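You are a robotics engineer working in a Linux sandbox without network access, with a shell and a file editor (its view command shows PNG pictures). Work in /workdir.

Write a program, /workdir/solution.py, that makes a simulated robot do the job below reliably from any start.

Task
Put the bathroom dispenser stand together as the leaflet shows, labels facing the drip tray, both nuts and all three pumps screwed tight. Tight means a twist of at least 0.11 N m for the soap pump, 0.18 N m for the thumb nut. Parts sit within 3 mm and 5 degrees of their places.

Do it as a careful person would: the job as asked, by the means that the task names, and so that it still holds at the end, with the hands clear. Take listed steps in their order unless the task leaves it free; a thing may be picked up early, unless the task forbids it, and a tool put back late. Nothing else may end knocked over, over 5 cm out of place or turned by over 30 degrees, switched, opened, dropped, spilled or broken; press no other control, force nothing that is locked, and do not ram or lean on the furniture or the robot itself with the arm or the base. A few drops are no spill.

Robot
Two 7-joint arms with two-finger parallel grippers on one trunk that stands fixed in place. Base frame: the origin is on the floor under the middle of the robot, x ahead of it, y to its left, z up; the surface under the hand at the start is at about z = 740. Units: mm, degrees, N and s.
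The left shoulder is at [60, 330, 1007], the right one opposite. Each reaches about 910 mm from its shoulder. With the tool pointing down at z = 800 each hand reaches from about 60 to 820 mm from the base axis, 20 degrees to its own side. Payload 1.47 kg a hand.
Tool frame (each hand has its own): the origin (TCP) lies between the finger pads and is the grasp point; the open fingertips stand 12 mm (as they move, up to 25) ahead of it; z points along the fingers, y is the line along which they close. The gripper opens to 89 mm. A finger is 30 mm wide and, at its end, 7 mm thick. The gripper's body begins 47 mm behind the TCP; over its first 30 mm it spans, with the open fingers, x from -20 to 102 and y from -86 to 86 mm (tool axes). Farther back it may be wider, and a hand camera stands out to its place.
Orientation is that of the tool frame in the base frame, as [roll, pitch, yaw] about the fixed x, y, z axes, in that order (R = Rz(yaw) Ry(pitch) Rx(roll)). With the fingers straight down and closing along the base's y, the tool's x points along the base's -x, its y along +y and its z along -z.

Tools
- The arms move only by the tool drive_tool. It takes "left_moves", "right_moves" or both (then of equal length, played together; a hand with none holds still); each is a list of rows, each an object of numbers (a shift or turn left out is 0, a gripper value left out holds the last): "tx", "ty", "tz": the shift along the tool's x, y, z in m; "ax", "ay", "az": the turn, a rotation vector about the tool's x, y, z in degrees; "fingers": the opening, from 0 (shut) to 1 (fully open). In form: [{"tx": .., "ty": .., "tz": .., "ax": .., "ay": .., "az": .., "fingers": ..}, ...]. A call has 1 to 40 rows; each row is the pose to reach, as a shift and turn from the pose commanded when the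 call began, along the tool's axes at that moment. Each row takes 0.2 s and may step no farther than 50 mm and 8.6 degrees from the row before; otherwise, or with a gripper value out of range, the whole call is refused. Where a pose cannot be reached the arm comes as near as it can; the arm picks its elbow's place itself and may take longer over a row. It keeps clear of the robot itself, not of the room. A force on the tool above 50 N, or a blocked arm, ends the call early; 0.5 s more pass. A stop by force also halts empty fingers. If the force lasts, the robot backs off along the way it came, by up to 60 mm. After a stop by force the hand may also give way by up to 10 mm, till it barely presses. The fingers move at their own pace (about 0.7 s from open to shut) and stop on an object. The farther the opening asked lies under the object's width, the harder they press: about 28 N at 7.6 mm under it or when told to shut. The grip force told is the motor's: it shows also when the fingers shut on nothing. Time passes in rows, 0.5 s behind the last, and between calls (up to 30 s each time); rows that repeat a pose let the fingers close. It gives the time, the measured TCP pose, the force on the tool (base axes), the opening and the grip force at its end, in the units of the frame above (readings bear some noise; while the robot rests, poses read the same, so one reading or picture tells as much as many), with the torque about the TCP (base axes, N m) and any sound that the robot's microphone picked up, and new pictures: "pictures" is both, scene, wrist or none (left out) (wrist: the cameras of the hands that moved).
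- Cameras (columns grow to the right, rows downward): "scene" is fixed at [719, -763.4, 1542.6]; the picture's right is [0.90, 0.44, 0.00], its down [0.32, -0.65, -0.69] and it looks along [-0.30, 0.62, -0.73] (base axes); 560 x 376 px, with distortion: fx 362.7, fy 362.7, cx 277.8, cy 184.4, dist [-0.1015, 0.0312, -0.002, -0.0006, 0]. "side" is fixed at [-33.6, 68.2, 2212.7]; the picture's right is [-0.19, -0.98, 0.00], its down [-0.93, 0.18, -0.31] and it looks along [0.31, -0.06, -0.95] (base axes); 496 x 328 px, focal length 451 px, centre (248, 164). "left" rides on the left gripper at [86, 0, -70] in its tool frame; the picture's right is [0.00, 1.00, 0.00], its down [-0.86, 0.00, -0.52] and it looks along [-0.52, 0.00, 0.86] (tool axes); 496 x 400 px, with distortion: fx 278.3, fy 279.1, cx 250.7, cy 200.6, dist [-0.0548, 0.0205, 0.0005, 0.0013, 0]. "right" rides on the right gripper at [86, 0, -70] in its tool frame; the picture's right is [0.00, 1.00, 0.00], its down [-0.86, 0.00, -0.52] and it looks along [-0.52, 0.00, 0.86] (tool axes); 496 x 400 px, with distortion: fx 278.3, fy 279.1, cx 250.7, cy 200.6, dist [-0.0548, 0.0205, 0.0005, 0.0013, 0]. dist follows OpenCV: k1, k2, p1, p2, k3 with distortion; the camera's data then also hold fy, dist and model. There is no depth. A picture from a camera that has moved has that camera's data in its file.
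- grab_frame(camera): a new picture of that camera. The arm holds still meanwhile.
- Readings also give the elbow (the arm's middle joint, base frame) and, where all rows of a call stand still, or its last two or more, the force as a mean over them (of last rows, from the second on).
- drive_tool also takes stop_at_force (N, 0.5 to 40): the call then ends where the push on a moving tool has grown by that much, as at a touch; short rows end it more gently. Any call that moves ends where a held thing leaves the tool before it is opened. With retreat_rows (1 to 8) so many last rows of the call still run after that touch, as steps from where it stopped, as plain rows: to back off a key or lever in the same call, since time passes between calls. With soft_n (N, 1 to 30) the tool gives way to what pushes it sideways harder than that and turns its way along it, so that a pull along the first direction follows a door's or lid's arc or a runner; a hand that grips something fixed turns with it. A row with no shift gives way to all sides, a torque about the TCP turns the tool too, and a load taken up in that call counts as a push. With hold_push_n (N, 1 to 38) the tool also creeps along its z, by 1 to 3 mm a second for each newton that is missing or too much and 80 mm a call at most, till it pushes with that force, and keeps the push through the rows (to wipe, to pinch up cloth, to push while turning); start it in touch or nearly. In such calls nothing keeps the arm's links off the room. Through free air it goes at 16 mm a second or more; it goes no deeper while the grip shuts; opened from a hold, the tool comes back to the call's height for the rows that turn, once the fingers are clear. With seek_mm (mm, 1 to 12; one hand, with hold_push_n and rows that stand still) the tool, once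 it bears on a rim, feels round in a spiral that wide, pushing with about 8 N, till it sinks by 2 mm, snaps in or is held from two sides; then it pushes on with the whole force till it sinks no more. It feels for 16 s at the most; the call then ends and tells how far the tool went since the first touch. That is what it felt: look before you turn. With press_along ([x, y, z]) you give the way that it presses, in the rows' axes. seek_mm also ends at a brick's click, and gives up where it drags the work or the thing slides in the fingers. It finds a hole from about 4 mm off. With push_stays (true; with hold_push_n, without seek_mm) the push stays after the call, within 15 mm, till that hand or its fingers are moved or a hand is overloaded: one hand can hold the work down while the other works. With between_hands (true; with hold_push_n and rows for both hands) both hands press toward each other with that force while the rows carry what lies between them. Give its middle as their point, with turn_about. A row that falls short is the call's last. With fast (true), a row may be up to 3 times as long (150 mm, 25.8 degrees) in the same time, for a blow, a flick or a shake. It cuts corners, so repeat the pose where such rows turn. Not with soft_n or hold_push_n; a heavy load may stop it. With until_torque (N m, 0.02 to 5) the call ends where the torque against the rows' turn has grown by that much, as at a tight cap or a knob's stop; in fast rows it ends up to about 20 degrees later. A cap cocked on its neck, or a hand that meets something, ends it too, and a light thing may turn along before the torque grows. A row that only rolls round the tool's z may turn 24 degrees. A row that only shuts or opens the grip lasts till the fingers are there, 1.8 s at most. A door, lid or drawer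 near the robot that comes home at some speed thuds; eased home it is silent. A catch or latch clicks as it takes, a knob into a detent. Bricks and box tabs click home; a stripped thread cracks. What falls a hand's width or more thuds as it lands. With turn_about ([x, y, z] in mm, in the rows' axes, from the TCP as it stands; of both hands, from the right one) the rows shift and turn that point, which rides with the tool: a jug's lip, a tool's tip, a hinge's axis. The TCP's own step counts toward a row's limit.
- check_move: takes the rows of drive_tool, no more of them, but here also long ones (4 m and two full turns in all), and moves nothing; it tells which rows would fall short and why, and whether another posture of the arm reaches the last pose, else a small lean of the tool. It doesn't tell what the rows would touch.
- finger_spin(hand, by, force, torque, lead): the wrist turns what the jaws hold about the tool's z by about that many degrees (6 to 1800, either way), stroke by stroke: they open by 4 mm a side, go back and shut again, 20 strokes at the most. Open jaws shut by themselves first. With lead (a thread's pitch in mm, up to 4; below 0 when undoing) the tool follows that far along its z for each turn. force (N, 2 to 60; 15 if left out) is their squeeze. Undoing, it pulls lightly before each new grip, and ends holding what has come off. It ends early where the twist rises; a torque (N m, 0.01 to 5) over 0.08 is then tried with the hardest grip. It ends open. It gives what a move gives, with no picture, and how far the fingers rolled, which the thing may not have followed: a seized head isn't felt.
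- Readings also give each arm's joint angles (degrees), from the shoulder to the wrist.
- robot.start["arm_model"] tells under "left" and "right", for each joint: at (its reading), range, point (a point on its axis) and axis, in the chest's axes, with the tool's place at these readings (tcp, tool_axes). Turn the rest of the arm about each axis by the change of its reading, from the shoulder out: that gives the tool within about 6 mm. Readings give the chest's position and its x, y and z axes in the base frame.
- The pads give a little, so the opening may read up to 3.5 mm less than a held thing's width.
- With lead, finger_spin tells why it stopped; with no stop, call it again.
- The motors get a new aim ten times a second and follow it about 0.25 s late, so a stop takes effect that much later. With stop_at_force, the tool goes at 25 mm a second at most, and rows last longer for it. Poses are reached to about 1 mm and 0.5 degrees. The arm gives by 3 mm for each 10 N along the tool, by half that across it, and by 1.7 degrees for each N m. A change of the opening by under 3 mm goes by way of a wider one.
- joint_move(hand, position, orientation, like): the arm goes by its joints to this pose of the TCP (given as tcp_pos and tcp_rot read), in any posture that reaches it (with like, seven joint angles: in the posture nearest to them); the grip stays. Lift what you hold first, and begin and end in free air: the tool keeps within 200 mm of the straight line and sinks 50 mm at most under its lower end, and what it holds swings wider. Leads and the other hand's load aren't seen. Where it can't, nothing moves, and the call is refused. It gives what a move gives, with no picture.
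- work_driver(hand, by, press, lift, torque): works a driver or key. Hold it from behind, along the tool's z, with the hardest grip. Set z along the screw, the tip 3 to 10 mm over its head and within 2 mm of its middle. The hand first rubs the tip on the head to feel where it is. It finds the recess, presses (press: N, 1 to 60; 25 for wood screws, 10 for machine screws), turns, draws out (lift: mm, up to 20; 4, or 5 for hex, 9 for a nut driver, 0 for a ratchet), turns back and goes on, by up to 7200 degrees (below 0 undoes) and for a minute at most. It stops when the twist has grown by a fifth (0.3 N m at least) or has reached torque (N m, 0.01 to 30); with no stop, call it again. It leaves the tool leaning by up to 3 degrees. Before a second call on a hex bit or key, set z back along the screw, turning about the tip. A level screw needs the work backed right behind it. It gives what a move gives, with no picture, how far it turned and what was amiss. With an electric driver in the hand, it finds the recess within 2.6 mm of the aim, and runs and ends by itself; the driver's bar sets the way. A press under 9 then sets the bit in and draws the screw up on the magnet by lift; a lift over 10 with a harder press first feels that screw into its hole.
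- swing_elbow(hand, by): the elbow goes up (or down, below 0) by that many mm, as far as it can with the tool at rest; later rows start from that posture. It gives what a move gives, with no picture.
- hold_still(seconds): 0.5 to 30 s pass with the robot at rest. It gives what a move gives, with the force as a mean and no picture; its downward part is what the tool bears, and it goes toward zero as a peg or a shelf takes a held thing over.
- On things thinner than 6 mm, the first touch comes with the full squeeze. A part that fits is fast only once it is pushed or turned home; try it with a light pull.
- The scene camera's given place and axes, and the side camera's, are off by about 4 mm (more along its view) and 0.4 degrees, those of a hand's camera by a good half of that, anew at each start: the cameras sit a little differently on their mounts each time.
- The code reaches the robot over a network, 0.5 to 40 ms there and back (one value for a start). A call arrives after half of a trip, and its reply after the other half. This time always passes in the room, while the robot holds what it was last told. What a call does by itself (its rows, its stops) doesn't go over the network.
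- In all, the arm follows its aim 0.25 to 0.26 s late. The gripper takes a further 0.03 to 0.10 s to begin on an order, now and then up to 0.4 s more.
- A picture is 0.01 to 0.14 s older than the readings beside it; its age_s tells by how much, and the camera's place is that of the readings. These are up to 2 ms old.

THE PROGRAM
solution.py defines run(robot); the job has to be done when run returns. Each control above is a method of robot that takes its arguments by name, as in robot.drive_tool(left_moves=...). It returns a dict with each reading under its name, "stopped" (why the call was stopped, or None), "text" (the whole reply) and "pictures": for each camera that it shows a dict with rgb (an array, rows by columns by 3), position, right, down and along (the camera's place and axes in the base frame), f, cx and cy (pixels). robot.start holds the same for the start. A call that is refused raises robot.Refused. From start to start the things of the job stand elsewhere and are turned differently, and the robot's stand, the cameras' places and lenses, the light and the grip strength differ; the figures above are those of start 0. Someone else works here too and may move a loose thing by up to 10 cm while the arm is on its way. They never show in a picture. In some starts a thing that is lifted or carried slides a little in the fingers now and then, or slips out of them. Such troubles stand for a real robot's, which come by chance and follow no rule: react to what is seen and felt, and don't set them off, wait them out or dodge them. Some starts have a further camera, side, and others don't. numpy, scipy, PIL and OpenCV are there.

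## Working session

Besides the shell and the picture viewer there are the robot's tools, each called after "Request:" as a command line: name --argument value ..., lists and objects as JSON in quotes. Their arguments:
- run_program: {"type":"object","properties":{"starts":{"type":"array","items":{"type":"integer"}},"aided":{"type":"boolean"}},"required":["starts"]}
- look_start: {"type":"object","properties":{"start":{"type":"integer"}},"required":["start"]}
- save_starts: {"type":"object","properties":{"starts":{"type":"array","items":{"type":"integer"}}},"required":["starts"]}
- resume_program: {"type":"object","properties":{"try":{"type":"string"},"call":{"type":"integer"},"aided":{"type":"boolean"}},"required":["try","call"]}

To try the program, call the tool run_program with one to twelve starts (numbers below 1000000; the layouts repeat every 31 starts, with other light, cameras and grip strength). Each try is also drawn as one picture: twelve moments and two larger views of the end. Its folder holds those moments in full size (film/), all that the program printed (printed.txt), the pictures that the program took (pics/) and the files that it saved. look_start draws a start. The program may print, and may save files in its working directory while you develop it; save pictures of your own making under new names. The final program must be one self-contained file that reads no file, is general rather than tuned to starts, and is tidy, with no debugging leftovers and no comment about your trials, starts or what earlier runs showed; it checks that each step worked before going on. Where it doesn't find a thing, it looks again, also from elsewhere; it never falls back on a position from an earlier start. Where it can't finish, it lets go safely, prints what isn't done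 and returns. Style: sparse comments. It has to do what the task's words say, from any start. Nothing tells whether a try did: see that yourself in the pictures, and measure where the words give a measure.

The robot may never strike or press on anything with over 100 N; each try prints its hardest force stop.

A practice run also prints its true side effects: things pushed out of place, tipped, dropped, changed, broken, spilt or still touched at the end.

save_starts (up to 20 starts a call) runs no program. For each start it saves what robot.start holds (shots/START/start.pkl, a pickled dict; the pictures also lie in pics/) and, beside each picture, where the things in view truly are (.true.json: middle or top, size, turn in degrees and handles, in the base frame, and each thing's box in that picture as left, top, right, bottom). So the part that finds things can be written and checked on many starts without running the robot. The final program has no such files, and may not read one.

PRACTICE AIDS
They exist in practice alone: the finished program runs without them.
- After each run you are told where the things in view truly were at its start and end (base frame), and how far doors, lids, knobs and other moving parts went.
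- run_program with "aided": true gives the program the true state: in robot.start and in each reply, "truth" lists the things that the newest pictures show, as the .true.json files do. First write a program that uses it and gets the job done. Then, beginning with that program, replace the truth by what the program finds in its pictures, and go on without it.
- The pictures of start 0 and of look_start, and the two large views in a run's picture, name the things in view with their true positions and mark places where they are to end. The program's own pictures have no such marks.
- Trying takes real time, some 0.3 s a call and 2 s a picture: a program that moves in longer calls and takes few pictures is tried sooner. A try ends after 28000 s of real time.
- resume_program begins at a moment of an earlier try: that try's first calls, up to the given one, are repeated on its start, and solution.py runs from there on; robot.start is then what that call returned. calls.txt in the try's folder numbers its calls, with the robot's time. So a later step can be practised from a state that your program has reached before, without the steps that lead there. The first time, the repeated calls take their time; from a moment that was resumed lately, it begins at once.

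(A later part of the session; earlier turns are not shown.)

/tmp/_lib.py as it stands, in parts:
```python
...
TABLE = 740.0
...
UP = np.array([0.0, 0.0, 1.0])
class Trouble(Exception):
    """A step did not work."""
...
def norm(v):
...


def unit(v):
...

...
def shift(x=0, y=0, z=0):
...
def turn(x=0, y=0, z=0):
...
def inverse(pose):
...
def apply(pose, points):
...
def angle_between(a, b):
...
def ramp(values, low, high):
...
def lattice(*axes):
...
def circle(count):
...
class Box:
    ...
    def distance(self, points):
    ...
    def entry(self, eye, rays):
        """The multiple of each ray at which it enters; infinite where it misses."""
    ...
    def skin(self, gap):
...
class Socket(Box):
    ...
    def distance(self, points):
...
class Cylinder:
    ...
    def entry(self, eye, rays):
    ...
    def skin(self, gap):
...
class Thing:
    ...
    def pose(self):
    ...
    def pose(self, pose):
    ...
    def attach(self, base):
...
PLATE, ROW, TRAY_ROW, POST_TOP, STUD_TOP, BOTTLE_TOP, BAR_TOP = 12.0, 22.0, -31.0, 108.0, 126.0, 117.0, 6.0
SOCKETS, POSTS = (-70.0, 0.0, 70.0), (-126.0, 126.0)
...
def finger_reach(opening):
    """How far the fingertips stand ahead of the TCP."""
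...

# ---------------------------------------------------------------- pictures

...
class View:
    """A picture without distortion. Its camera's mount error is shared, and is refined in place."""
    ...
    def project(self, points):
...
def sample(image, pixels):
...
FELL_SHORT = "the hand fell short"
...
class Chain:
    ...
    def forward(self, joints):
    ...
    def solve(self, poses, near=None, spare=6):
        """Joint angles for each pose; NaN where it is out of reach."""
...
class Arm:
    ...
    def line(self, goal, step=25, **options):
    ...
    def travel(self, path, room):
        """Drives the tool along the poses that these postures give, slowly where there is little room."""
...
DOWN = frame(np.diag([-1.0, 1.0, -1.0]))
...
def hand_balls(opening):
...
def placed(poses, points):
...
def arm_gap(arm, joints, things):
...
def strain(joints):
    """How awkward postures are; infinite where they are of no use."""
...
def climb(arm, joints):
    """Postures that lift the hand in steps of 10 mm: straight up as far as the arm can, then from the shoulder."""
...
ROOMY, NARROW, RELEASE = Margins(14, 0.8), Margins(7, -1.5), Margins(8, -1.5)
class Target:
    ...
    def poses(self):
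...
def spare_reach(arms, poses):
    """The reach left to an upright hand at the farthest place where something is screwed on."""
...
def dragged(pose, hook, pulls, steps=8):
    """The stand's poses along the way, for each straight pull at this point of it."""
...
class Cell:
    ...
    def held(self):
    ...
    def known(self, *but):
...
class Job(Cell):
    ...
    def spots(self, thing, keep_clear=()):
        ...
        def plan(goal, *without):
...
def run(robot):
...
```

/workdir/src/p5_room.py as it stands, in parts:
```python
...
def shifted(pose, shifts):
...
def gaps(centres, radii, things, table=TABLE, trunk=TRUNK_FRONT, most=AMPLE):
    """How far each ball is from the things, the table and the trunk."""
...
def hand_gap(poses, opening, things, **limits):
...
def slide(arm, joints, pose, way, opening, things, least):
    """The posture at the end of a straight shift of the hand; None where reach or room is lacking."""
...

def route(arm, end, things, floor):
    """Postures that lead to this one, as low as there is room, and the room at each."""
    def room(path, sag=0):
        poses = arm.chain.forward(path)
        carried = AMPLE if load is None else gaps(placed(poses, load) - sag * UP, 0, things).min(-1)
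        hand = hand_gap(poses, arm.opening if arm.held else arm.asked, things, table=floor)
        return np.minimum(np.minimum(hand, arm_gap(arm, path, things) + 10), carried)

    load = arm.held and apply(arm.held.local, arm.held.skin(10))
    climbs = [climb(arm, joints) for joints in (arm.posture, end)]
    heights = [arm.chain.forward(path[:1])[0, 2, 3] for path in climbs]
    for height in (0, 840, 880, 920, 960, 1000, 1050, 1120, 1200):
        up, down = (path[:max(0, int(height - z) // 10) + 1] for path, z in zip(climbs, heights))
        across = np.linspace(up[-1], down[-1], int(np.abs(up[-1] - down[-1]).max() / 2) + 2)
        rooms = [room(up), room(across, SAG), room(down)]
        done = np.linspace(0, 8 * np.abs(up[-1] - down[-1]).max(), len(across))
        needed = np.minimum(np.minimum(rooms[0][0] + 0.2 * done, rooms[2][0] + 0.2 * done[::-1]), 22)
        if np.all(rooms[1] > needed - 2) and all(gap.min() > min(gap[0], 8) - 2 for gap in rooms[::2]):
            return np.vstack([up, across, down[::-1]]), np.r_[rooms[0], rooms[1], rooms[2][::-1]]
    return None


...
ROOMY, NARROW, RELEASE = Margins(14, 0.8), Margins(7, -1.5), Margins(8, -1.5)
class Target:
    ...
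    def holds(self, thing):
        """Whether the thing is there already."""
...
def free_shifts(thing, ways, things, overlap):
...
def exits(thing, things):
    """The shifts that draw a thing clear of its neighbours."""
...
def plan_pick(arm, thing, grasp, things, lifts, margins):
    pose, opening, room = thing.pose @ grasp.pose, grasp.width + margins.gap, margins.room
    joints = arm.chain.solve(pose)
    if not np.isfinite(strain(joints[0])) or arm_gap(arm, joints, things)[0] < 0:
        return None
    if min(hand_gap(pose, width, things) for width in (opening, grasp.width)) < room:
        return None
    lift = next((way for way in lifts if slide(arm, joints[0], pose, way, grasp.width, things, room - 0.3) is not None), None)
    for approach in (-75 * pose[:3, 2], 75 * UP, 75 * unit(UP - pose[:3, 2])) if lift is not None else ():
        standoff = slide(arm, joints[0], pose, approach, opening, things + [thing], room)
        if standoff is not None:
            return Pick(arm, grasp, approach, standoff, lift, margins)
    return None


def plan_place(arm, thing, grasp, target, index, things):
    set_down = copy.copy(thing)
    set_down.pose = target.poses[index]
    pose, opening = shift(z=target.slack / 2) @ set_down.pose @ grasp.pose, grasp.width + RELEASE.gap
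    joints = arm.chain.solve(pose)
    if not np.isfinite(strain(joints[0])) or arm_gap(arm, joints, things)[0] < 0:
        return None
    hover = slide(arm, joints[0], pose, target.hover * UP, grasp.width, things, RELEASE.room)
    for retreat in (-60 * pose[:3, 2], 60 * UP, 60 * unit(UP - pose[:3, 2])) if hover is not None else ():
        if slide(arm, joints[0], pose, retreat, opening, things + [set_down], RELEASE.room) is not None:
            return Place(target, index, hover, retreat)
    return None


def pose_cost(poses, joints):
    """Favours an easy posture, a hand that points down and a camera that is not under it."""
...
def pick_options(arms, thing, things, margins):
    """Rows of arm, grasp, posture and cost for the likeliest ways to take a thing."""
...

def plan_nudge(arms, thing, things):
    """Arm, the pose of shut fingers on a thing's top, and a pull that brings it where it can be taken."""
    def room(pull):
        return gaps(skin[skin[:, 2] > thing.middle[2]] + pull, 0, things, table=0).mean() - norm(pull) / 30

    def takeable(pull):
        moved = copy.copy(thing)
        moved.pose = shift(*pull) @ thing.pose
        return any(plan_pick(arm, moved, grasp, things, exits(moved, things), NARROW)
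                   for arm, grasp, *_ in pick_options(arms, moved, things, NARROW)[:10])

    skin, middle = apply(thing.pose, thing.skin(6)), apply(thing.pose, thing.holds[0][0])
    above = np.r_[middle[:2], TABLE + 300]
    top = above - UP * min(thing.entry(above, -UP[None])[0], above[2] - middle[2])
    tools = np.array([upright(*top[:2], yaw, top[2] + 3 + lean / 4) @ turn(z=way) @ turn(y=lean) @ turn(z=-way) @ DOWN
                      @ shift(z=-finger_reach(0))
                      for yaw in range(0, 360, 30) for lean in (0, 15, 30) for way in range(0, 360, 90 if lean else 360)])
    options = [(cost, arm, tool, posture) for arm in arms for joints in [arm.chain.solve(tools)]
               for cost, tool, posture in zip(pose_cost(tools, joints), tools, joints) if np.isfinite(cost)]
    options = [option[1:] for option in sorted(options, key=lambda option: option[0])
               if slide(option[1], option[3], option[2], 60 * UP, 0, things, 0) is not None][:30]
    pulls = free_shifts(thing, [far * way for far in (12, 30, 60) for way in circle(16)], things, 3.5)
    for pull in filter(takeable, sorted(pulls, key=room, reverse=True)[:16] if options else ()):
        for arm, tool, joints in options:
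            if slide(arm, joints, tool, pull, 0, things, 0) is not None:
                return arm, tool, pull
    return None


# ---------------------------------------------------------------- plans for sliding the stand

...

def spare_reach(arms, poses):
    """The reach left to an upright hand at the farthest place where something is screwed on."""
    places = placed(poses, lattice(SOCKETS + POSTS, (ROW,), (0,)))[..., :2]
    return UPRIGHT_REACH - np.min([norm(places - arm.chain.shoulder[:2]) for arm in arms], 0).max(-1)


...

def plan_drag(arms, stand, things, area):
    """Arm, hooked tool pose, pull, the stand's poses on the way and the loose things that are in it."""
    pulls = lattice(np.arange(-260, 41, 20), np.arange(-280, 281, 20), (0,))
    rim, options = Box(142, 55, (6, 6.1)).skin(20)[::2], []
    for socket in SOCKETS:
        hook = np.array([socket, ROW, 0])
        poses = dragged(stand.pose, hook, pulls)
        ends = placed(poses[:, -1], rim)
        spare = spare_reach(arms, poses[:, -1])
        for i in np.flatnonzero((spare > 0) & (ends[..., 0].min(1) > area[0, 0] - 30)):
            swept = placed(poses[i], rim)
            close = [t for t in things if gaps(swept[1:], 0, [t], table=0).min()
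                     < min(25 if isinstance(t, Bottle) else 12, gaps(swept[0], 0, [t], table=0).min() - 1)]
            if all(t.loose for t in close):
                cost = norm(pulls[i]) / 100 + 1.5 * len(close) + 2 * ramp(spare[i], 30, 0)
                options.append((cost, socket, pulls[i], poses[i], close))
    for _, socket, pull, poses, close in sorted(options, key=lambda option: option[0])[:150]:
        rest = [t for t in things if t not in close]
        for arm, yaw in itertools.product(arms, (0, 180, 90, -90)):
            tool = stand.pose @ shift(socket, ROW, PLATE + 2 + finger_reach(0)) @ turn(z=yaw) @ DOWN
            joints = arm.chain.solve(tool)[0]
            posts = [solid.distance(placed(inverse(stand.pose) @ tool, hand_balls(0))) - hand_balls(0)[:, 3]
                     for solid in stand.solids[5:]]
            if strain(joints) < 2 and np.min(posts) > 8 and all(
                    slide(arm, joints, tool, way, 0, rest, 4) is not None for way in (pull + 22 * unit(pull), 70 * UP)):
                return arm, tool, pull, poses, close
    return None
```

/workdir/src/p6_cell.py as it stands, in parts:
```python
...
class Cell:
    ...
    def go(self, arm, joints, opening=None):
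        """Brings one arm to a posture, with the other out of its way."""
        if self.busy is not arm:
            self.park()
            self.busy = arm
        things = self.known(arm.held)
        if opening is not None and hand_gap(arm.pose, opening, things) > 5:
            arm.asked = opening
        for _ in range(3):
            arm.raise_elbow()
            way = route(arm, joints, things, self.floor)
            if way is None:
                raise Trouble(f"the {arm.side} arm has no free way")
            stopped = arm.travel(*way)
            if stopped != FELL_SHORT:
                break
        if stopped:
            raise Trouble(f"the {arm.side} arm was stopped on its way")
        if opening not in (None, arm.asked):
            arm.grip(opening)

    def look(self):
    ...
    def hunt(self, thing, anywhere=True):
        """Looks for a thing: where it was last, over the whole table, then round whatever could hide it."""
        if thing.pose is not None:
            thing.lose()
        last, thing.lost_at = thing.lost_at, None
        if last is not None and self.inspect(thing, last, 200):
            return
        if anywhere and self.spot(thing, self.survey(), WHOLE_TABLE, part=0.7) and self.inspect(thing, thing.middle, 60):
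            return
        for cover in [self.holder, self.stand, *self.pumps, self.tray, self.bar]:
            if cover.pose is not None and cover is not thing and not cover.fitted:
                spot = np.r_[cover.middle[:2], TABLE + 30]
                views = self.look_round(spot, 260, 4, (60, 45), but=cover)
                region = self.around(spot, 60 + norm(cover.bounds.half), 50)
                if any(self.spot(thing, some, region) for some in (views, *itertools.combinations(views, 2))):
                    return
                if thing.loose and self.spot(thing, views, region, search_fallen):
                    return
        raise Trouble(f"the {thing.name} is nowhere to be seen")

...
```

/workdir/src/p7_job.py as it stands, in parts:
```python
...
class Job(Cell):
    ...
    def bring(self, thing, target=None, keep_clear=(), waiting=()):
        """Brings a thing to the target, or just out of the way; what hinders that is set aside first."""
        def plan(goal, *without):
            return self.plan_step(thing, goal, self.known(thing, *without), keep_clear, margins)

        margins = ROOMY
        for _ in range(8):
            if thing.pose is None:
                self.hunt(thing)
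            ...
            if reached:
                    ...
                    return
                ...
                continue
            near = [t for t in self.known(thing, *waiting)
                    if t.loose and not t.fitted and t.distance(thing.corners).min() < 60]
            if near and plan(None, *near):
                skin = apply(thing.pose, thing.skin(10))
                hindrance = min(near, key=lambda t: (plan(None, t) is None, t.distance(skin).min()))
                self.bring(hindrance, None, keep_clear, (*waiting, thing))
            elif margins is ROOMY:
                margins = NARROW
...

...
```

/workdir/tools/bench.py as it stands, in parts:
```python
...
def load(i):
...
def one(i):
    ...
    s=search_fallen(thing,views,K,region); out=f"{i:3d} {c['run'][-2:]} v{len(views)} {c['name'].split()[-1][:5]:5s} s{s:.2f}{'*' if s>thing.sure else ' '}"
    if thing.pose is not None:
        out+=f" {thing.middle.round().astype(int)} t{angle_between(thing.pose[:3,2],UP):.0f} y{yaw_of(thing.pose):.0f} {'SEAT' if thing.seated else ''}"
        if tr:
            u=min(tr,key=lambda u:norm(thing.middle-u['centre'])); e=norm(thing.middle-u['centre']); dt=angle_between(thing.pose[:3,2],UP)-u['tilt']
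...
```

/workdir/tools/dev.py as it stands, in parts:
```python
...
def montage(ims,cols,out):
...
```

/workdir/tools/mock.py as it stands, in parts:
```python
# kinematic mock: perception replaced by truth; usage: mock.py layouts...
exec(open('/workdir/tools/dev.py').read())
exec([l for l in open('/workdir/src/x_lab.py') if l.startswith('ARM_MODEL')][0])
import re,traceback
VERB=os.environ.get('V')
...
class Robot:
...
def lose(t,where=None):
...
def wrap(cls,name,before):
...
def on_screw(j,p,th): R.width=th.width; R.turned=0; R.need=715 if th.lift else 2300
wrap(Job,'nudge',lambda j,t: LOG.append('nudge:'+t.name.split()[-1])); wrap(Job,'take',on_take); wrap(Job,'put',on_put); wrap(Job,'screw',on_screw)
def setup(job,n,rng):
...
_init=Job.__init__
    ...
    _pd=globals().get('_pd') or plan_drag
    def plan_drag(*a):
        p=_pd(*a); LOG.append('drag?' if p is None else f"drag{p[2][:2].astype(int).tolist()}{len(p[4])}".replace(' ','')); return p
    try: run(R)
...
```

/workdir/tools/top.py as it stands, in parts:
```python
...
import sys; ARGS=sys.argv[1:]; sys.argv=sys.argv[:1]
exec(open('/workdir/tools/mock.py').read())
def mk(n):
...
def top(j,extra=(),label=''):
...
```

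View /workdir/view/top.png

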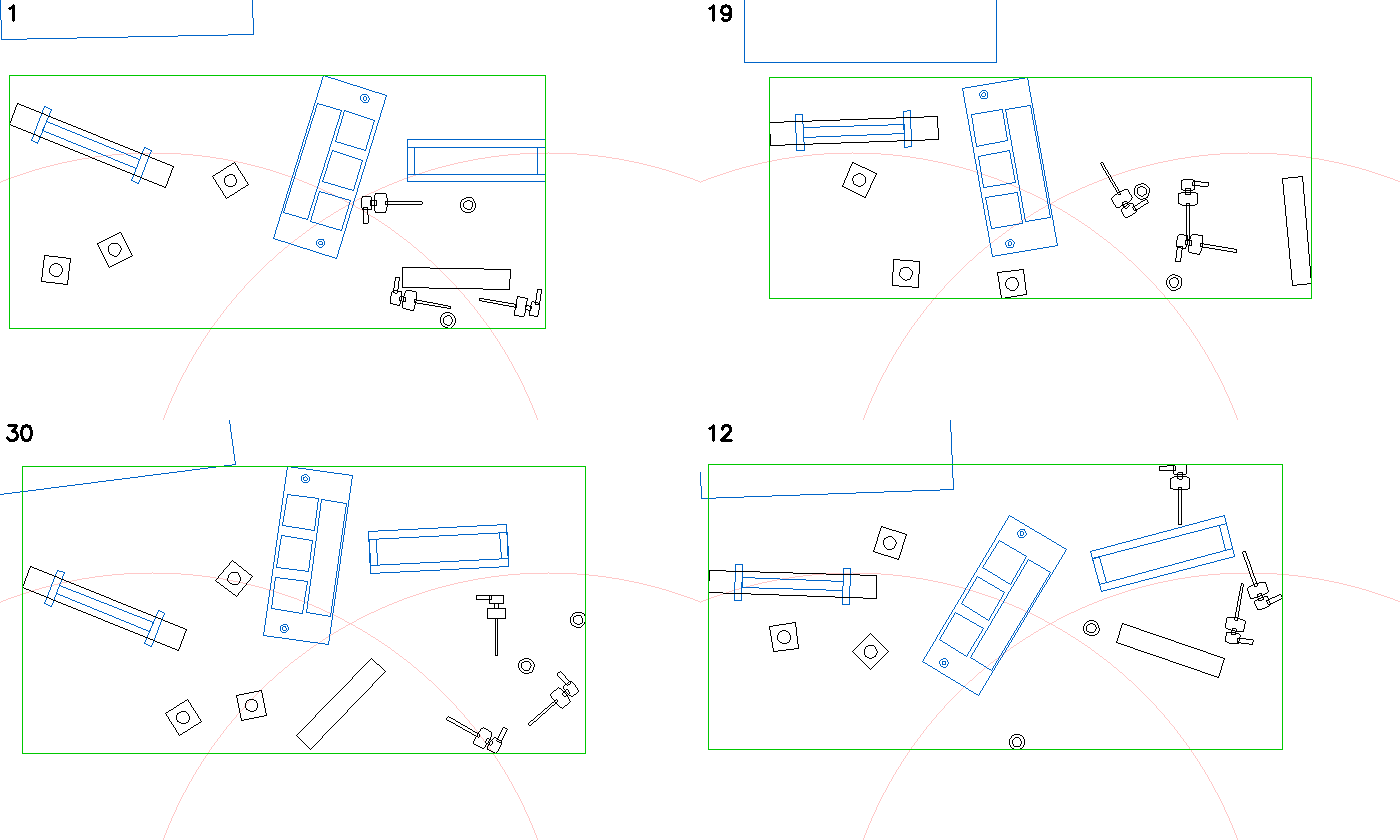

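```bash
cd /workdir; grep -A14 "^12\b" view/ov.txt | head -30 | cut -c1-400; cat > /tmp/d1.py <<'EOF'
import sys; sys.argv=sys.argv[:1]
exec(open('/workdir/tools/top.py').read())
for n in (1,19,30):
    j=mk(n); stand=j.stand; things=j.known(stand); arms=j.arms; area=j.area
    pulls = lattice(np.arange(-260, 41, 20), np.arange(-280, 281, 20), (0,))
    rim=Box(142, 55, (6, 6.1)).skin(20)[::2]
    for socket in SOCKETS:
        hook=np.array([socket,ROW,0]); poses=dragged(stand.pose,hook,pulls); ends=placed(poses[:,-1],rim); spare=spare_reach(arms,poses[:,-1])
        ok=spare>0; ok2=ok&(ends[...,0].min(1)>area[0,0]-30)
        st=[]
        for arm,yaw in itertools.product(arms,(0,180,90,-90)):
            tool=stand.pose@shift(socket,ROW,PLATE+2+finger_reach(0))@turn(z=yaw)@DOWN; q=arm.chain.solve(tool)[0]
            posts=[solid.distance(placed(inverse(stand.pose)@tool,hand_balls(0)))-hand_balls(0)[:,3] for solid in stand.solids[5:]]
            st.append((round(float(strain(q)),1),round(float(np.min(posts)))))
        print(n,socket,ok.sum(),ok2.sum(),ends[ok][...,0].min(1).max() if ok.any() else None,apply(stand.pose,hook),[round(norm((apply(stand.pose,hook)-a.chain.shoulder)[:2])) for a in arms],st)
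EOF
python3 /tmp/d1.py; ls shots/19/pics shots/1/pics
```

```text
12 ['scene', 'right', 'left', 'side'] [426.7, 178.7, 1072.9] [468.7, -645.0, 1125.4] [-0.0, 0.1, 1007.0]
    body wash bottle [614.0, 299.0, 798.0] [44.0, 44.0, 117.0] -136.0 0 [740.0, 857.0]
    conditioner bottle [638.0, 443.0, 798.0] [44.0, 44.0, 117.0] -82.0 0 [740.0, 857.0]
    dispenser stand [691.0, 92.0, 803.0] [284.0, 112.0, 126.0] -31.0 0 [740.0, 866.0]
    drip tray [616.0, -201.0, 748.0] [180.0, 34.0, 16.0] 71.0 0 [740.0, 756.0]
    lock bar [726.0, 429.0, 757.0] [280.0, 38.0, 6.0] -92.0 0 [754.0, 760.0]
    shampoo bottle [795.0, 267.0, 798.0] [44.0, 44.0, 117.0] 162.0 0 [740.0, 857.0]
    soap pump [677.0, -321.0, 771.0] [32.0, 52.0, 101.0] 65.0 102 [733.0, 809.0]
    soap pump [738.0, -348.0, 758.0] [32.0, 52.0, 101.0] -155.0 102 [726.0, 791.0]
    soap pump [875.0, -208.0, 758.0] [32.0, 52.0, 101.0] -23.0 102 [726.0, 791.0]
    thumb nut [463.0, 55.0, 749.0] [27.0, 27.0, 18.0] -55.0 0 [740.0, 758.0]
    thumb nut [653.0, -69.0, 749.0] [27.0, 27.0, 18.0] -7.0 0 [740.0, 758.0]
13 ['scene', 'right', 'left', 'side'] [342.0, 191.0, 1146.9] [421.2, -192.2, 1055.9] [-0.1, -0.0, 1007.1]
    body wash bottle [761.0, 88.0, 798.0] [44.0, 44.0, 117.0] 126.0 0 [740.0, 857.0]
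    conditioner bottle [497.0, 437.0, 798.0] [44.0, 44.0, 117.0] 91.0 0 [740.0, 857.0]
1 -70.0 237 137 574.630213404957 [782.22  -8.46 740.  ] [791, 798] [(inf, -4), (inf, -6), (inf, -8), (inf, -8), (inf, -4), (inf, -6), (inf, -8), (inf, -8)]
1 0.0 230 58 479.4361257490269 [715.28  12.   740.  ] [739, 728] [(inf, 3), (inf, 3), (inf, 62), (inf, 62), (inf, 3), (inf, 3), (inf, 62), (inf, 62)]
1 70.0 226 47 591.984206160916 [648.33  32.47 740.  ] [691, 659] [(0.2, -6), (0.2, -4), (0.2, -8), (0.4, -8), (0.0, -6), (inf, -4), (0.0, -8), (0.0, -8)]
19 -70.0 234 4 504.6380288733762 [649.07  76.5  740.  ] [716, 641] [(1.6, -4), (0.9, -6), (0.9, -8), (0.9, -8), (0.4, -4), (0.0, -6), (0.0, -8), (0.0, -8)]
19 0.0 222 0 472.4611190060358 [718.01  88.65 740.  ] [780, 701] [(inf, 3), (inf, 3), (inf, 62), (inf, 62), (1.0, 3), (0.4, 3), (0.4, 62), (0.4, 62)]
19 70.0 231 65 568.9170764210617 [786.94 100.81 740.  ] [845, 762] [(inf, -6), (inf, -4), (inf, -8), (inf, -8), (inf, -6), (inf, -4), (inf, -8), (inf, -8)]
30 -70.0 141 50 475.10343341035264 [707.88 101.52 740.  ] [778, 687] [(inf, -4), (inf, -6), (inf, -8), (inf, -8), (inf, -4), (0.1, -6), (0.1, -8), (0.1, -8)]
30 0.0 128 44 472.57288741295946 [777.2   91.78 740.  ] [832, 756] [(inf, 3), (inf, 3), (inf, 62), (inf, 62), (inf, 3), (inf, 3), (inf, 62), (inf, 62)]
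30 70.0 147 107 562.827247202808 [846.52  82.03 740.  ] [888, 825] [(inf, -6), (inf, -4), (inf, -8), (inf, -8), (inf, -6), (inf, -4), (inf, -8), (inf, -8)]
shots/1/pics:
000_left.json
000_left.png
000_left.true.json
000_right.json
000_right.png
000_right.true.json
000_scene.json
000_scene.png
000_scene.true.json
000_side.json
000_side.png
000_side.true.json

shots/19/pics:
000_left.json
000_left.png
000_left.true.json
000_right.json
000_right.png
000_right.true.json
000_scene.json
000_scene.png
000_scene.true.json
000_side.json
000_side.png
000_side.true.json
```

```bash
cd /workdir; cat > /tmp/tab.py <<'EOF'
exec(open('/workdir/tools/dev.py').read())
ims=[]
for n in (19,1,30,12,0,4,8,22,9):
    st=pickle.load(open(f'/workdir/shots/{n}/start.pkl','rb')); P=st['pictures']['scene']; v=View(P,np.zeros(6))
    g=lattice(np.arange(1150,150,-4.),np.arange(850,-850,-4.),(TABLE,)).reshape(250,425,3)
    im=np.clip((sample(v.smooth,v.project(g))[...,::-1]/255.)**.7*270,0,255).astype(np.uint8).copy()
    for x in (300,400,500): cv2.line(im,(0,(1150-x)//4),(40,(1150-x)//4),(0,0,255),1); cv2.line(im,(385,(1150-x)//4),(425,(1150-x)//4),(0,0,255),1)
    cv2.putText(im,str(n),(5,20),0,.7,(0,255,255),2); ims.append(im)
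montage(ims,3,'/workdir/view/top.png')
EOF
python3 /tmp/tab.py
```

```text
(no output)
```

View /workdir/view/top.png

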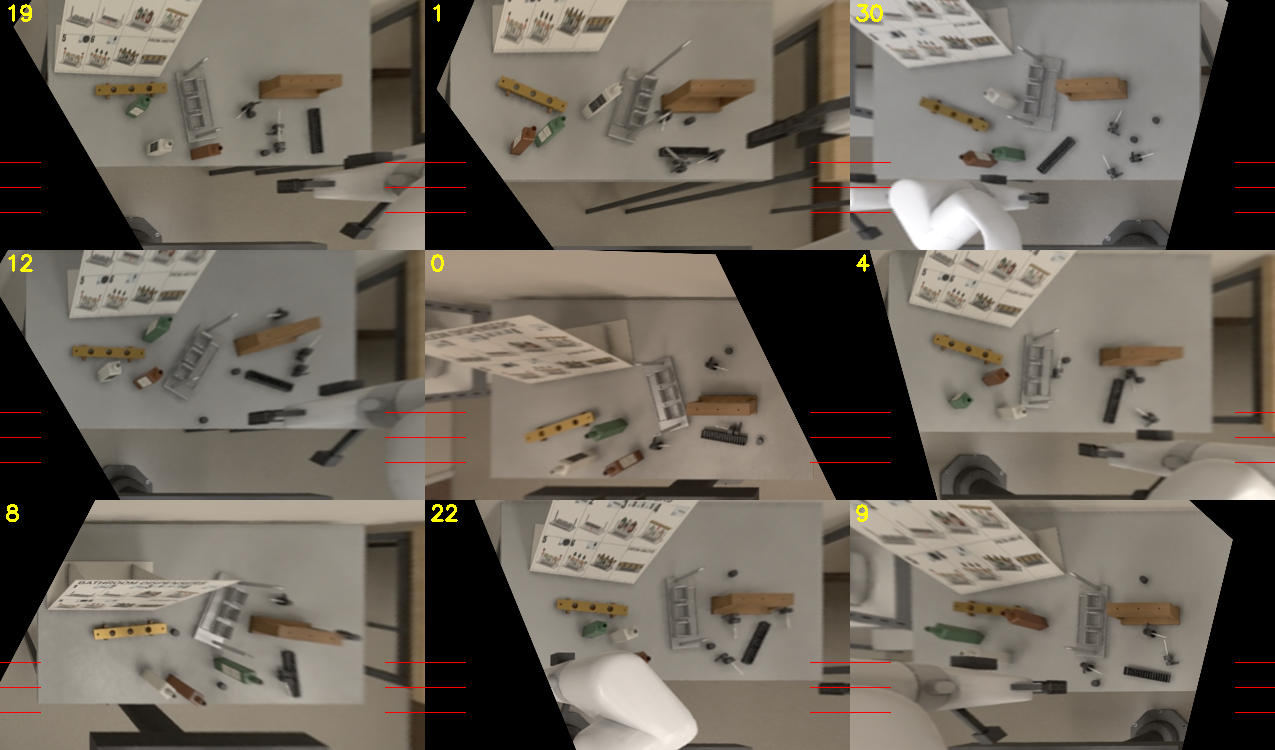

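```bash
cd /workdir; python3 - <<'EOF'
p5='src/p5_room.py'
s=open(p5).read()
a=s.index('def plan_nudge('); b=s.index('# ---------------------------------------------------------------- plans for sliding the stand')
s=s[:a]+s[b:].replace('plans for sliding the stand','plans for dragging')
s=s.replace('''def spare_reach(arms, poses):''','''def fingertip_options(arms, spot, leans, things, least):
    """Rows of cost, arm, tool pose and posture that put the shut fingertips just over this spot, the best first."""
    tools = np.array([spot @ shift(z=10 + lean / 4) @ turn(*lean * way) @ turn(z=yaw) @ DOWN @ shift(z=8 - finger_reach(0))
                      for yaw in range(0, 360, 30) for lean in leans for way in circle(8 if lean else 1)])
    room = np.min([hand_gap(shift(z=height) @ tools, 0, things, most=8) for height in (60, 30, 15, 0)], 0)
    options = [(cost, arm, tool, posture) for arm in arms for joints in [arm.chain.solve(tools)]
               for cost, tool, posture, gap in zip(pose_cost(tools, joints), tools, joints, room)
               if np.isfinite(cost) and gap > least]
    return [option for option in sorted(options, key=lambda option: option[0])[:40]
            if slide(option[1], option[3], option[2], 70 * UP, 0, things, least) is not None]


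def plan_nudge(arms, thing, things):
    """Arm, the pose of shut fingers on a thing's top, and a pull that brings it where it can be taken."""
    def room(pull):
        return gaps(skin[skin[:, 2] > thing.middle[2]] + pull, 0, things, table=0).mean() - norm(pull) / 30

    def takeable(pull):
        moved = copy.copy(thing)
        moved.pose = shift(*pull) @ thing.pose
        lifts = exits(moved, things)
        return any(plan_pick(arm, moved, grasp, things, lifts, NARROW)
                   for arm, grasp, *_ in pick_options(arms, moved, things, NARROW)[:10])

    skin, middle = apply(thing.pose, thing.skin(6)), apply(thing.pose, thing.holds[0][0])
    above = np.r_[middle[:2], TABLE + 300]
    top = above - UP * min(thing.entry(above, -UP[None])[0], above[2] - middle[2])
    options = fingertip_options(arms, shift(*top), (0, 15, 30, 45), things, 0)
    pulls = free_shifts(thing, [far * way for far in (12, 30, 60) for way in circle(16)], things, 3.5)
    for pull in filter(takeable, sorted(pulls, key=room, reverse=True)[:24] if options else ()):
        for _, arm, tool, joints in options:
            if slide(arm, joints, tool, pull, 0, things, 0) is not None:
                return arm, tool, pull
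    return None


def spare_reach(arms, poses):''')
a=s.index('def plan_drag(')
s=s[:a]+'''def plan_drag(arms, stand, things, area):
    """Arm, hooked tool pose, pull, the stand's poses on the way and the loose things that are in it."""
    def clear_of_posts(tool, pull, poses):
        tools = shifted(tool, np.outer(np.linspace(0, 1, len(poses)), pull) + 17 * unit(pull) - 2 * UP)
        balls = placed(np.linalg.inv(poses) @ tools, hand_balls(0))
        return all((post.distance(balls) - hand_balls(0)[:, 3]).min() > 4 for post in stand.solids[5:])

    pulls = lattice(np.arange(-260, 41, 20), np.arange(-280, 281, 20), (0,))
    rim, fixed, options = Box(142, 55, (6, 6.1)).skin(20)[::2], [t for t in things if not t.loose], []
    for socket in SOCKETS:
        hooks = fingertip_options(arms, stand.pose @ shift(socket, ROW, PLATE), (0, 10, 20), fixed + [stand], 1.5)
        poses = dragged(stand.pose, np.array([socket, ROW, 0]), pulls)
        spare, over_edge = spare_reach(arms, poses[:, -1]), area[0, 0] - placed(poses[:, -1], rim)[..., 0].min(1)
        gain = spare > min(0, spare_reach(arms, stand.pose) + 40)
        for i in np.flatnonzero(gain & (over_edge < 45)) if hooks else ():
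            swept = placed(poses[i], rim)
            close = [t for t in things if gaps(swept[1:], 0, [t], table=0).min()
                     < min(25 if isinstance(t, Bottle) else 12, gaps(swept[0], 0, [t], table=0).min() - 1)]
            if all(t.loose for t in close):
                cost = (norm(pulls[i]) / 100 + 1.5 * len(close) + 2 * ramp(spare[i], 30, 0) + 12 * ramp(spare[i], 0, -120)
                        + 4 * ramp(over_edge[i], 10, 45) + hooks[0][0])
                options.append((cost, hooks, pulls[i], poses[i], close))
    for _, hooks, pull, poses, close in sorted(options, key=lambda option: option[0])[:150]:
        rest = [t for t in things if t not in close]
        for _, arm, tool, joints in hooks:
            ways = (pull + 22 * unit(pull), 70 * UP)
            if clear_of_posts(tool, pull, poses) and all(
                    slide(arm, joints, tool, way, 0, rest, 4) is not None for way in ways):
                return arm, tool, pull, poses, close
    return None
'''
open(p5,'w').write(s)
m='tools/mock.py'
s=open(m).read()
s=s.replace('''f"drag{p[2][:2].astype(int).tolist()}{len(p[4])}"''','''f"drag{p[2][:2].astype(int).tolist()}{len(p[4])}{p[0].side[0]}{angle_between(-p[1][:3,2],UP):.0f}x{(inverse(p[3][0])@p[1])[0,3]:.0f}"''')
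s=s.replace("import re,traceback","import re,traceback,warnings; warnings.simplefilter('ignore')")
open(m,'w').write(s)
EOF
export OMP_NUM_THREADS=1 OPENBLAS_NUM_THREADS=1; (timeout 570 python3 tools/mock.py 19 4 5 7 8 9 2 11 14 15 16 17 18 > /tmp/m1.txt 2>&1 &  timeout 570 python3 tools/mock.py 1 30 10 21 22 20 23 24 25 26 27 29 > /tmp/m2.txt 2>&1; wait); cat /tmp/m1.txt /tmp/m2.txt
```

```text
Traceback (most recent call last):
  File "/tmp/_lib.py", line 300, in lose
    self.lost_at = self.middle if where is None else where
                   ^^^^^^^^^^^
  File "/tmp/_lib.py", line 306, in middle
    return apply(self.pose, self.bounds.mid)
  File "/tmp/_lib.py", line 57, in apply
    return np.asarray(points, float) @ pose[:3, :3].T + pose[:3, 3]
                                       ~~~~^^^^^^^^
TypeError: 'NoneType' object is not subscriptable
19 cpu32 t186 c62 p31 drag[-120,80]2l20x66 nudge:bar nudge:bar nudge:bar nudge:bar nudge:bar nudge:bar nudge:bar
4 cpu35 t922 c419 p90 drag[-80,60]0l10x67 tray:r0 sham:l0 cond:l0 wash:l0 bar:l0 nut:r15* nut:r0 nut:r0* nut:l0 pump:l12>90 pump:r29>75 pump:r30>60
5 cpu31 t848 c394 p82 drag[-120,-40]0r0x0 tray:r0 sham:l15 cond:l0 wash:r0 bar:l0 nut:r0 nut:r0 pump:l12>90 pump:r17>90 pump:r27>75
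7 cpu49 t883 c413 p93 drag[-120,0]1r10x-67 nut:r0* drag[-120,0]0r10x-67 tray:r0 sham:r0 cond:l0 wash:l0 bar:l0 nut:l0 nut:l0 pump:r4w4*>4 pump:r27>75 pump:r27>75 pump:r42>60
the fingers did not get round the soap pump
the fingers did not get round the soap pump
the fingers did not get round the soap pump
the fingers did not get round the soap pump
Not in place: soap pump
8 cpu57 t903 c417 p111 drag[-140,20]1r10x3 sham:r0* drag[-140,20]0r10x3 tray:r0 sham:r0 cond:l0 wash:l0 bar:l0 nut:l0* nut:r0 nut:r0 pump:r27>75 pump:l32>75 pump:r15w23>0
9 cpu44 t907 c421 p92 drag[-80,-20]1r0x0 pump:r12*>12 drag[-80,-20]0r0x0 tray:r0 sham:l30 cond:r15 wash:l0 bar:l15 nut:r15* nut:r0 nut:l15* nut:r0 pump:r32>75 pump:r42>60 pump:r17>90
2 cpu25 t884 c408 p82 tray:r0 sham:r0 cond:l0 wash:r0 bar:l0 nut:r0* nut:l0 nut:r0 pump:l42>60 pump:r44>60 pump:r42>60
11 cpu26 t824 c388 p80 pump:r27*>27 tray:r0 sham:l0 cond:l0 wash:l0 bar:l0 nut:l0 nut:r0 pump:r12>90 pump:l28>45 pump:r42>60
14 cpu33 t892 c418 p87 tray:r0x sham:l0 cond:l0 wash:l0 bar:l0 nut:l30* nut:l0 nut:r0 pump:r27*>18 pump:r12>90 pump:l42>60 pump:r19>60
15 cpu25 t846 c392 p81 tray:r0x sham:l0 cond:l0 wash:l0 bar:l0 nut:l0 nut:r0 pump:r17>90 pump:l29>75 pump:r30>60
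the left arm has no free way
the left arm has no free way
the left arm has no free way
the left arm has no free way
Not in place: soap pump, soap pump
16 cpu26 t661 c285 p72 tray:r0x sham:l0 cond:l0 wash:r0 bar:l0 nut:l0 nut:r0 pump:l29>90 pump:r4*>4
17 cpu21 t817 c384 p81 tray:r0 sham:l0 cond:l0 wash:l0 bar:l0 nut:r0 nut:r0 pump:r13>90 pump:r3>90 pump:r22>90
18 cpu28 t892 c413 p86 tray:l0 sham:l0 cond:l0 wash:l15 bar:l0 nut:l0 pump:r33w4*>33 nut:r30* nut:r0 pump:r12>90 pump:r30>60 pump:r32>75
1 cpu37 t909 c430 p89 drag[-140,100]0l10x3 tray:l0 sham:l0 cond:l0 wash:l0 bar:l0 nut:r0* nut:l0 nut:l0 pump:l16>90 pump:r35>45 pump:r30>60
30 cpu38 t889 c412 p89 drag[-200,-20]1l20x-6 tray:r0* drag[-200,-20]0l20x-6 tray:l0 sham:l0 cond:l0 wash:l0 bar:l0 nut:r0 nut:r0* nut:l0 pump:l12>90 pump:r3>90 pump:r27>75
10 cpu31 t848 c395 p83 drag[-100,-20]0r0x0 tray:r0 sham:r15 cond:r0 wash:l0 bar:l0 nut:r0 nut:r0 pump:l42x>60 pump:l15>75 pump:r30>60
21 cpu42 t938 c432 p91 drag[-40,-140]1r10x67 pump:r4*>4 drag[-40,-140]0r10x67 tray:r0 sham:l0 cond:l0 wash:l15 bar:l0 nut:r0 nut:r0 pump:l27>75 pump:r29*>29 pump:l29>75 pump:r34>60
22 cpu34 t863 c403 p87 drag[-120,-20]0r0x0 tray:r0 sham:l0 cond:r0 wash:r0 bar:l15 nut:r0 nut:r30* nut:r0 pump:r17>90 pump:r22>60 pump:r30>60
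20 cpu25 t811 c382 p80 tray:r0 sham:l0 cond:l0 wash:l0 bar:l0 nut:r0 nut:r0 pump:r17x>90 pump:r27>75 pump:r12x>90
23 cpu24 t819 c385 p82 tray:r0 sham:r0 cond:l0 wash:l0 bar:l0 nut:r0 nut:r0 pump:r12>90 pump:r3>90 pump:r18>75
24 cpu25 t862 c399 p80 tray:r15 sham:l15 cond:l0 wash:l0 bar:l0 nut:l0 nut:l0 pump:r12>90 pump:r27>90 pump:l42>60
25 cpu25 t849 c405 p81 tray:r0 sham:r0 cond:l0 wash:r0 bar:l0 nut:r0 nut:r0 pump:r30*>49 pump:r42>60 pump:r12>90 pump:r42>60
26 cpu26 t842 c401 p83 tray:r0 sham:l0 cond:l0 wash:l0 bar:l0 nut:r0 nut:l0 pump:r42>60 pump:r27>75 pump:r15>75
27 cpu39 t892 c416 p89 tray:r0 sham:l15* sham:l0 cond:l0 wash:l0 bar:l0 nut:r15* nut:r0 nut:r0 pump:r4*>4 pump:l12>90 pump:r30>45 pump:r30>60
29 cpu27 t892 c423 p85 tray:r0 sham:r0 cond:l0 wash:r0 bar:l0 nut:r0 nut:r0 pump:r30>60 pump:l27>75 pump:r22>90
```

```bash
cd /workdir; cat > /tmp/d2.py <<'EOF'
import sys; N=sys.argv[1]; sys.argv=sys.argv[:1]
exec(open('/workdir/tools/top.py').read())
_route=route
class Stop(BaseException): pass
def route2(arm,end,things,floor):
    r=_route(arm,end,things,floor)
    if r is None and sys._getframe(1).f_code.co_name=='go':
        print([f.name for f in traceback.extract_stack()][-6:],arm.side,arm.posture,end,arm.held and arm.held.name,arm.asked)
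        for q in (arm.posture,end):
            path=climb(arm,q)[:20]; P=arm.chain.forward(path)
            print(P[0]); print(hand_gap(P,arm.opening if arm.held else arm.asked,things)); print(arm_gap(arm,path,things)+10)
            if arm.held: print(gaps(placed(P,apply(arm.held.local,arm.held.skin(10))),0,things).min(-1))
        cv2.imwrite('/workdir/view/top.png',top(J)); raise Stop
    return r
route=route2
def nudge(self,thing):
    things=self.known(thing); print('NUDGE',thing.name,thing.middle,exits(thing,things)[:2]); o=pick_options(self.arms,thing,things,NARROW); print(len(o),[bool(plan_pick(a,thing,g,things,exits(thing,things),NARROW)) for a,g,*_ in o[:10]])
    kc=sys._getframe(1).f_locals['keep_clear']; sp=self.spots(thing,kc); ex=[]
    for p in sp.poses: c=copy.copy(thing); c.pose=p; ex.append(c)
    print(len(ex)); cv2.imwrite('/workdir/view/top.png',top(J,ex+list(kc))); raise Stop
Job.nudge=nudge
n=int(N); R=Robot()
def init(self,r):
    global J; _init(self,r); setup(self,n%31,np.random.default_rng(n)); J=self
Job.__init__=init
try: run(R)
except Stop: pass
EOF
export OMP_NUM_THREADS=1 OPENBLAS_NUM_THREADS=1; python3 /tmp/d2.py 16; cp view/top.png /tmp/a.png; python3 /tmp/d2.py 19; python3 -c "
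import cv2,numpy as np
cv2.imwrite('/workdir/view/top.png',np.hstack([cv2.imread('/tmp/a.png'),cv2.imread('/workdir/view/top.png')]))"
```

```text
['assemble', 'fasten', 'bring', 'carry', 'go', 'route2'] left [-43.78 -25.61  -0.   111.33  -0.01  94.29  -3.8 ] [42.37 34.33  0.   93.94 34.16 53.94 81.41] None 45.6
[[   0.77    0.64   -0.    300.02]
 [   0.64   -0.77   -0.    559.93]
 [  -0.     -0.     -1.   1149.99]
 [   0.      0.      0.      1.  ]]
[30. 30. 30. 30. 30. 30. 30. 30. 30. 30. 30. 30. 30. 30. 30. 30. 30. 30. 30. 30.]
[40. 40. 40. 40. 40. 40. 40. 40. 40. 40. 40. 40. 40. 40. 40. 40. 40. 40. 40. 40.]
[[   0.43    0.86   -0.27  450.91]
 [   0.78   -0.51   -0.37 -144.33]
 [  -0.45   -0.05   -0.89  839.49]
 [   0.      0.      0.      1.  ]]
[ 1.96  1.75 -0.84 -0.38  3.64  9.24 16.87 25.47 30.   30.   30.   30.   30.   30.   30.   30.   30.   30.   30.   30.  ]
[40. 40. 40. 40. 40. 40. 40. 40. 40. 40. 40. 40. 40. 40. 40. 40. 40. 40. 40. 40.]
NUDGE lock bar [782. 327. 757.] [array([ 0.,  0., 45.])]
0 []
20
```

View /workdir/view/top.png

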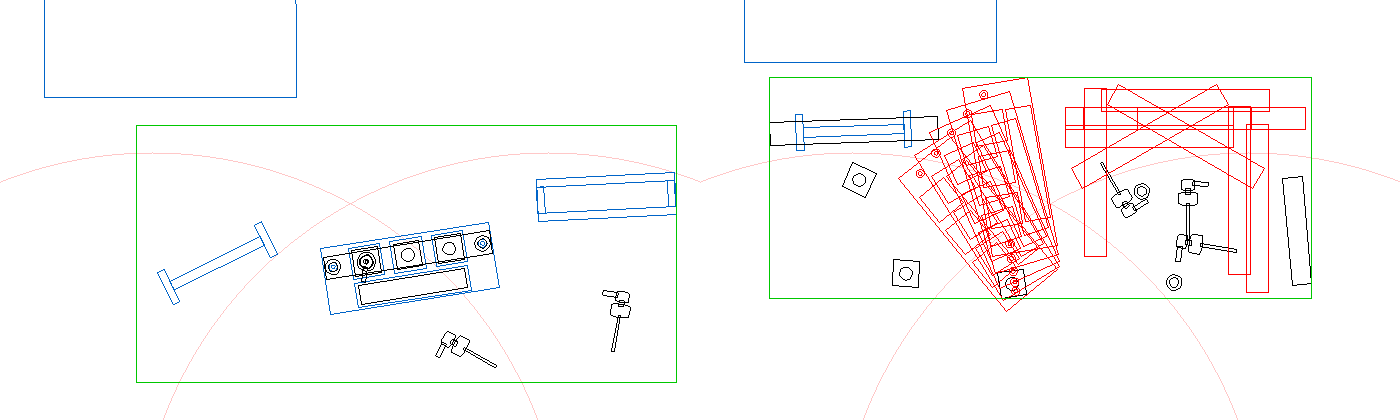

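```bash
cd /workdir; cat > tools/ed.py <<'EOF'
def sub(path, old, new, count=1):
    path='/workdir/'+path if not path.startswith('/') else path
    s=open(path).read()
    assert old in s, (path, old[:70])
    open(path,'w').write(s.replace(old,new,count))
def between(path, a, b, new):
    path='/workdir/'+path
    s=open(path).read(); i=s.index(a); j=s.index(b,i) if b else len(s)
    open(path,'w').write(s[:i]+new+s[j:])
p1,p2,p3,p4,p5,p6,p7=['src/'+n+'.py' for n in 'p1_geometry p2_parts p3_fit p4_arm p5_room p6_cell p7_job'.split()]
EOF
python3 - <<'EOF'
exec(open('/workdir/tools/ed.py').read())
sub(p1,'''        self.lost_at = self.middle if where is None else where
        self.attach(None)''','''        if where is not None or self.pose is not None:
            self.lost_at = self.middle if where is None else where
        self.attach(None)''')
sub(p6,'''        if thing.pose is not None:
            thing.lose()
        last,''','''        thing.lose()
        last,''')
sub(p5,'''def route(arm, end''','''def can_climb(arm, joints, opening, things):
    room = hand_gap(arm.chain.forward(climb(arm, joints)[:12]), opening, things)
    return room.min() > min(room[0], 8) - 1


def route(arm, end''')
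sub(p5,'''        if standoff is not None:
            return Pick''','''        if standoff is not None and can_climb(arm, standoff, opening, things + [thing]):
            return Pick''')
sub(p5,'''        if slide(arm, joints[0], pose, retreat, opening, things + [set_down], RELEASE.room) is not None:
            return Place''','''        clear = slide(arm, joints[0], pose, retreat, opening, things + [set_down], RELEASE.room)
        if clear is not None and can_climb(arm, clear, opening, things + [set_down]):
            return Place''')
sub(p5,'''    def room(pull):
        return gaps(skin[skin''','''    def room(pull):
        return gaps(skin[skin''')
sub(p5,'''    options = fingertip_options(arms, shift(*top), (0, 15, 30, 45), things, 0)
''','''    options = [] if takeable(np.zeros(3)) else fingertip_options(arms, shift(*top), (0, 15, 30, 45), things, 0)
''')
sub(p5,'''(norm(pulls[i]) / 100 + 1.5 * len(close) + 2 * ramp(spare[i], 30, 0) + 12 * ramp(spare[i], 0, -120)
                        + 4 * ramp(over_edge[i], 10, 45) + hooks[0][0])''','''(hooks[0][0] + norm(pulls[i]) / 100 + sum(1 + norm(t.bounds.half) / 40 for t in close)
                        + 2 * ramp(spare[i], 30, 0) + 12 * ramp(spare[i], 0, -120) + 4 * ramp(over_edge[i], 10, 45))''')
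sub(p6,'''            if way is None:
                raise Trouble(f"the {arm.side} arm has no free way")
            stopped = arm.travel(*way)
            if stopped != FELL_SHORT:
                break
        if stopped:
''','''            if way is None:
                arm.slide(25 * (UP - arm.pose[:3, 2]), stop_at_force=6)
                continue
            stopped = arm.travel(*way)
            if stopped != FELL_SHORT:
                break
        if way is None:
            raise Trouble(f"the {arm.side} arm has no free way")
        if stopped:
''')
sub(p7,'''            near = [t for t in self.known(thing, *waiting)
                    if t.loose and not t.fitted and t.distance(thing.corners).min() < 60]
            if near and plan(None, *near):
                skin = apply(thing.pose, thing.skin(10))
''','''            skin = apply(thing.pose, thing.skin(10))
            near = [t for t in self.known(thing, *waiting) if t.loose and not t.fitted and t.distance(skin).min() < 120]
            if near and plan(None, *near):
''')
sub('tools/mock.py',"wrap(Job,'nudge'","wrap(Job,'aim_spout',lambda j,p: setattr(R,'width',31.6)); wrap(Job,'nudge'")
EOF
export OMP_NUM_THREADS=1 OPENBLAS_NUM_THREADS=1; (timeout 570 python3 tools/mock.py 19 16 8 50 > /tmp/m1.txt 2>&1 &  timeout 570 python3 tools/mock.py 28 43 74 105 > /tmp/m2.txt 2>&1; wait); cat /tmp/m1.txt /tmp/m2.txt;  (python3 tools/det.py runs/018_start{1,2,4,8,10,12} > /tmp/m1.txt 2>&1 & python3 tools/det.py runs/018_start{15,18,20,22,25,30} > /tmp/m2.txt 2>&1; wait); cat /tmp/m1.txt /tmp/m2.txt
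```

```text
28 cpu27 t883 c413 p85 tray:r0 sham:l0 cond:l0 wash:l30 bar:l0 nudge:nut nut:r15* nut:l0 nut:r0 pump:r17>90 pump:l29>90 pump:r42>60
the soap pump cannot be taken
the soap pump cannot be taken
the soap pump cannot be taken
the soap pump cannot be taken
Not in place: soap pump, soap pump, soap pump
43 cpu51 t584 c236 p67 drag[-100,80]0l10x-67 tray:r0 sham:l15 cond:l0 wash:l0 bar:l0 nut:l0 nut:r0* nut:l0 nudge:pump nudge:pump nudge:pump nudge:pump
the soap pump cannot be taken
the soap pump cannot be taken
the soap pump cannot be taken
the soap pump cannot be taken
Not in place: soap pump, soap pump, soap pump
74 cpu44 t584 c236 p67 drag[-100,80]0l10x-67 tray:r0 sham:l15 cond:l0 wash:l0 bar:l0 nut:l0 nut:r0* nut:l0 nudge:pump nudge:pump nudge:pump nudge:pump
the soap pump cannot be taken
the soap pump cannot be taken
the soap pump cannot be taken
the soap pump cannot be taken
Not in place: soap pump, soap pump, soap pump
105 cpu51 t584 c236 p67 drag[-100,80]0l10x-67 tray:r0 sham:l15 cond:l0 wash:l0 bar:l0 nut:l0 nut:r0* nut:l0 nudge:pump nudge:pump nudge:pump nudge:pump
Still running in the background as job /tmp/bash_jobs.1000/840933e7b5a1 (pid 3166).
```

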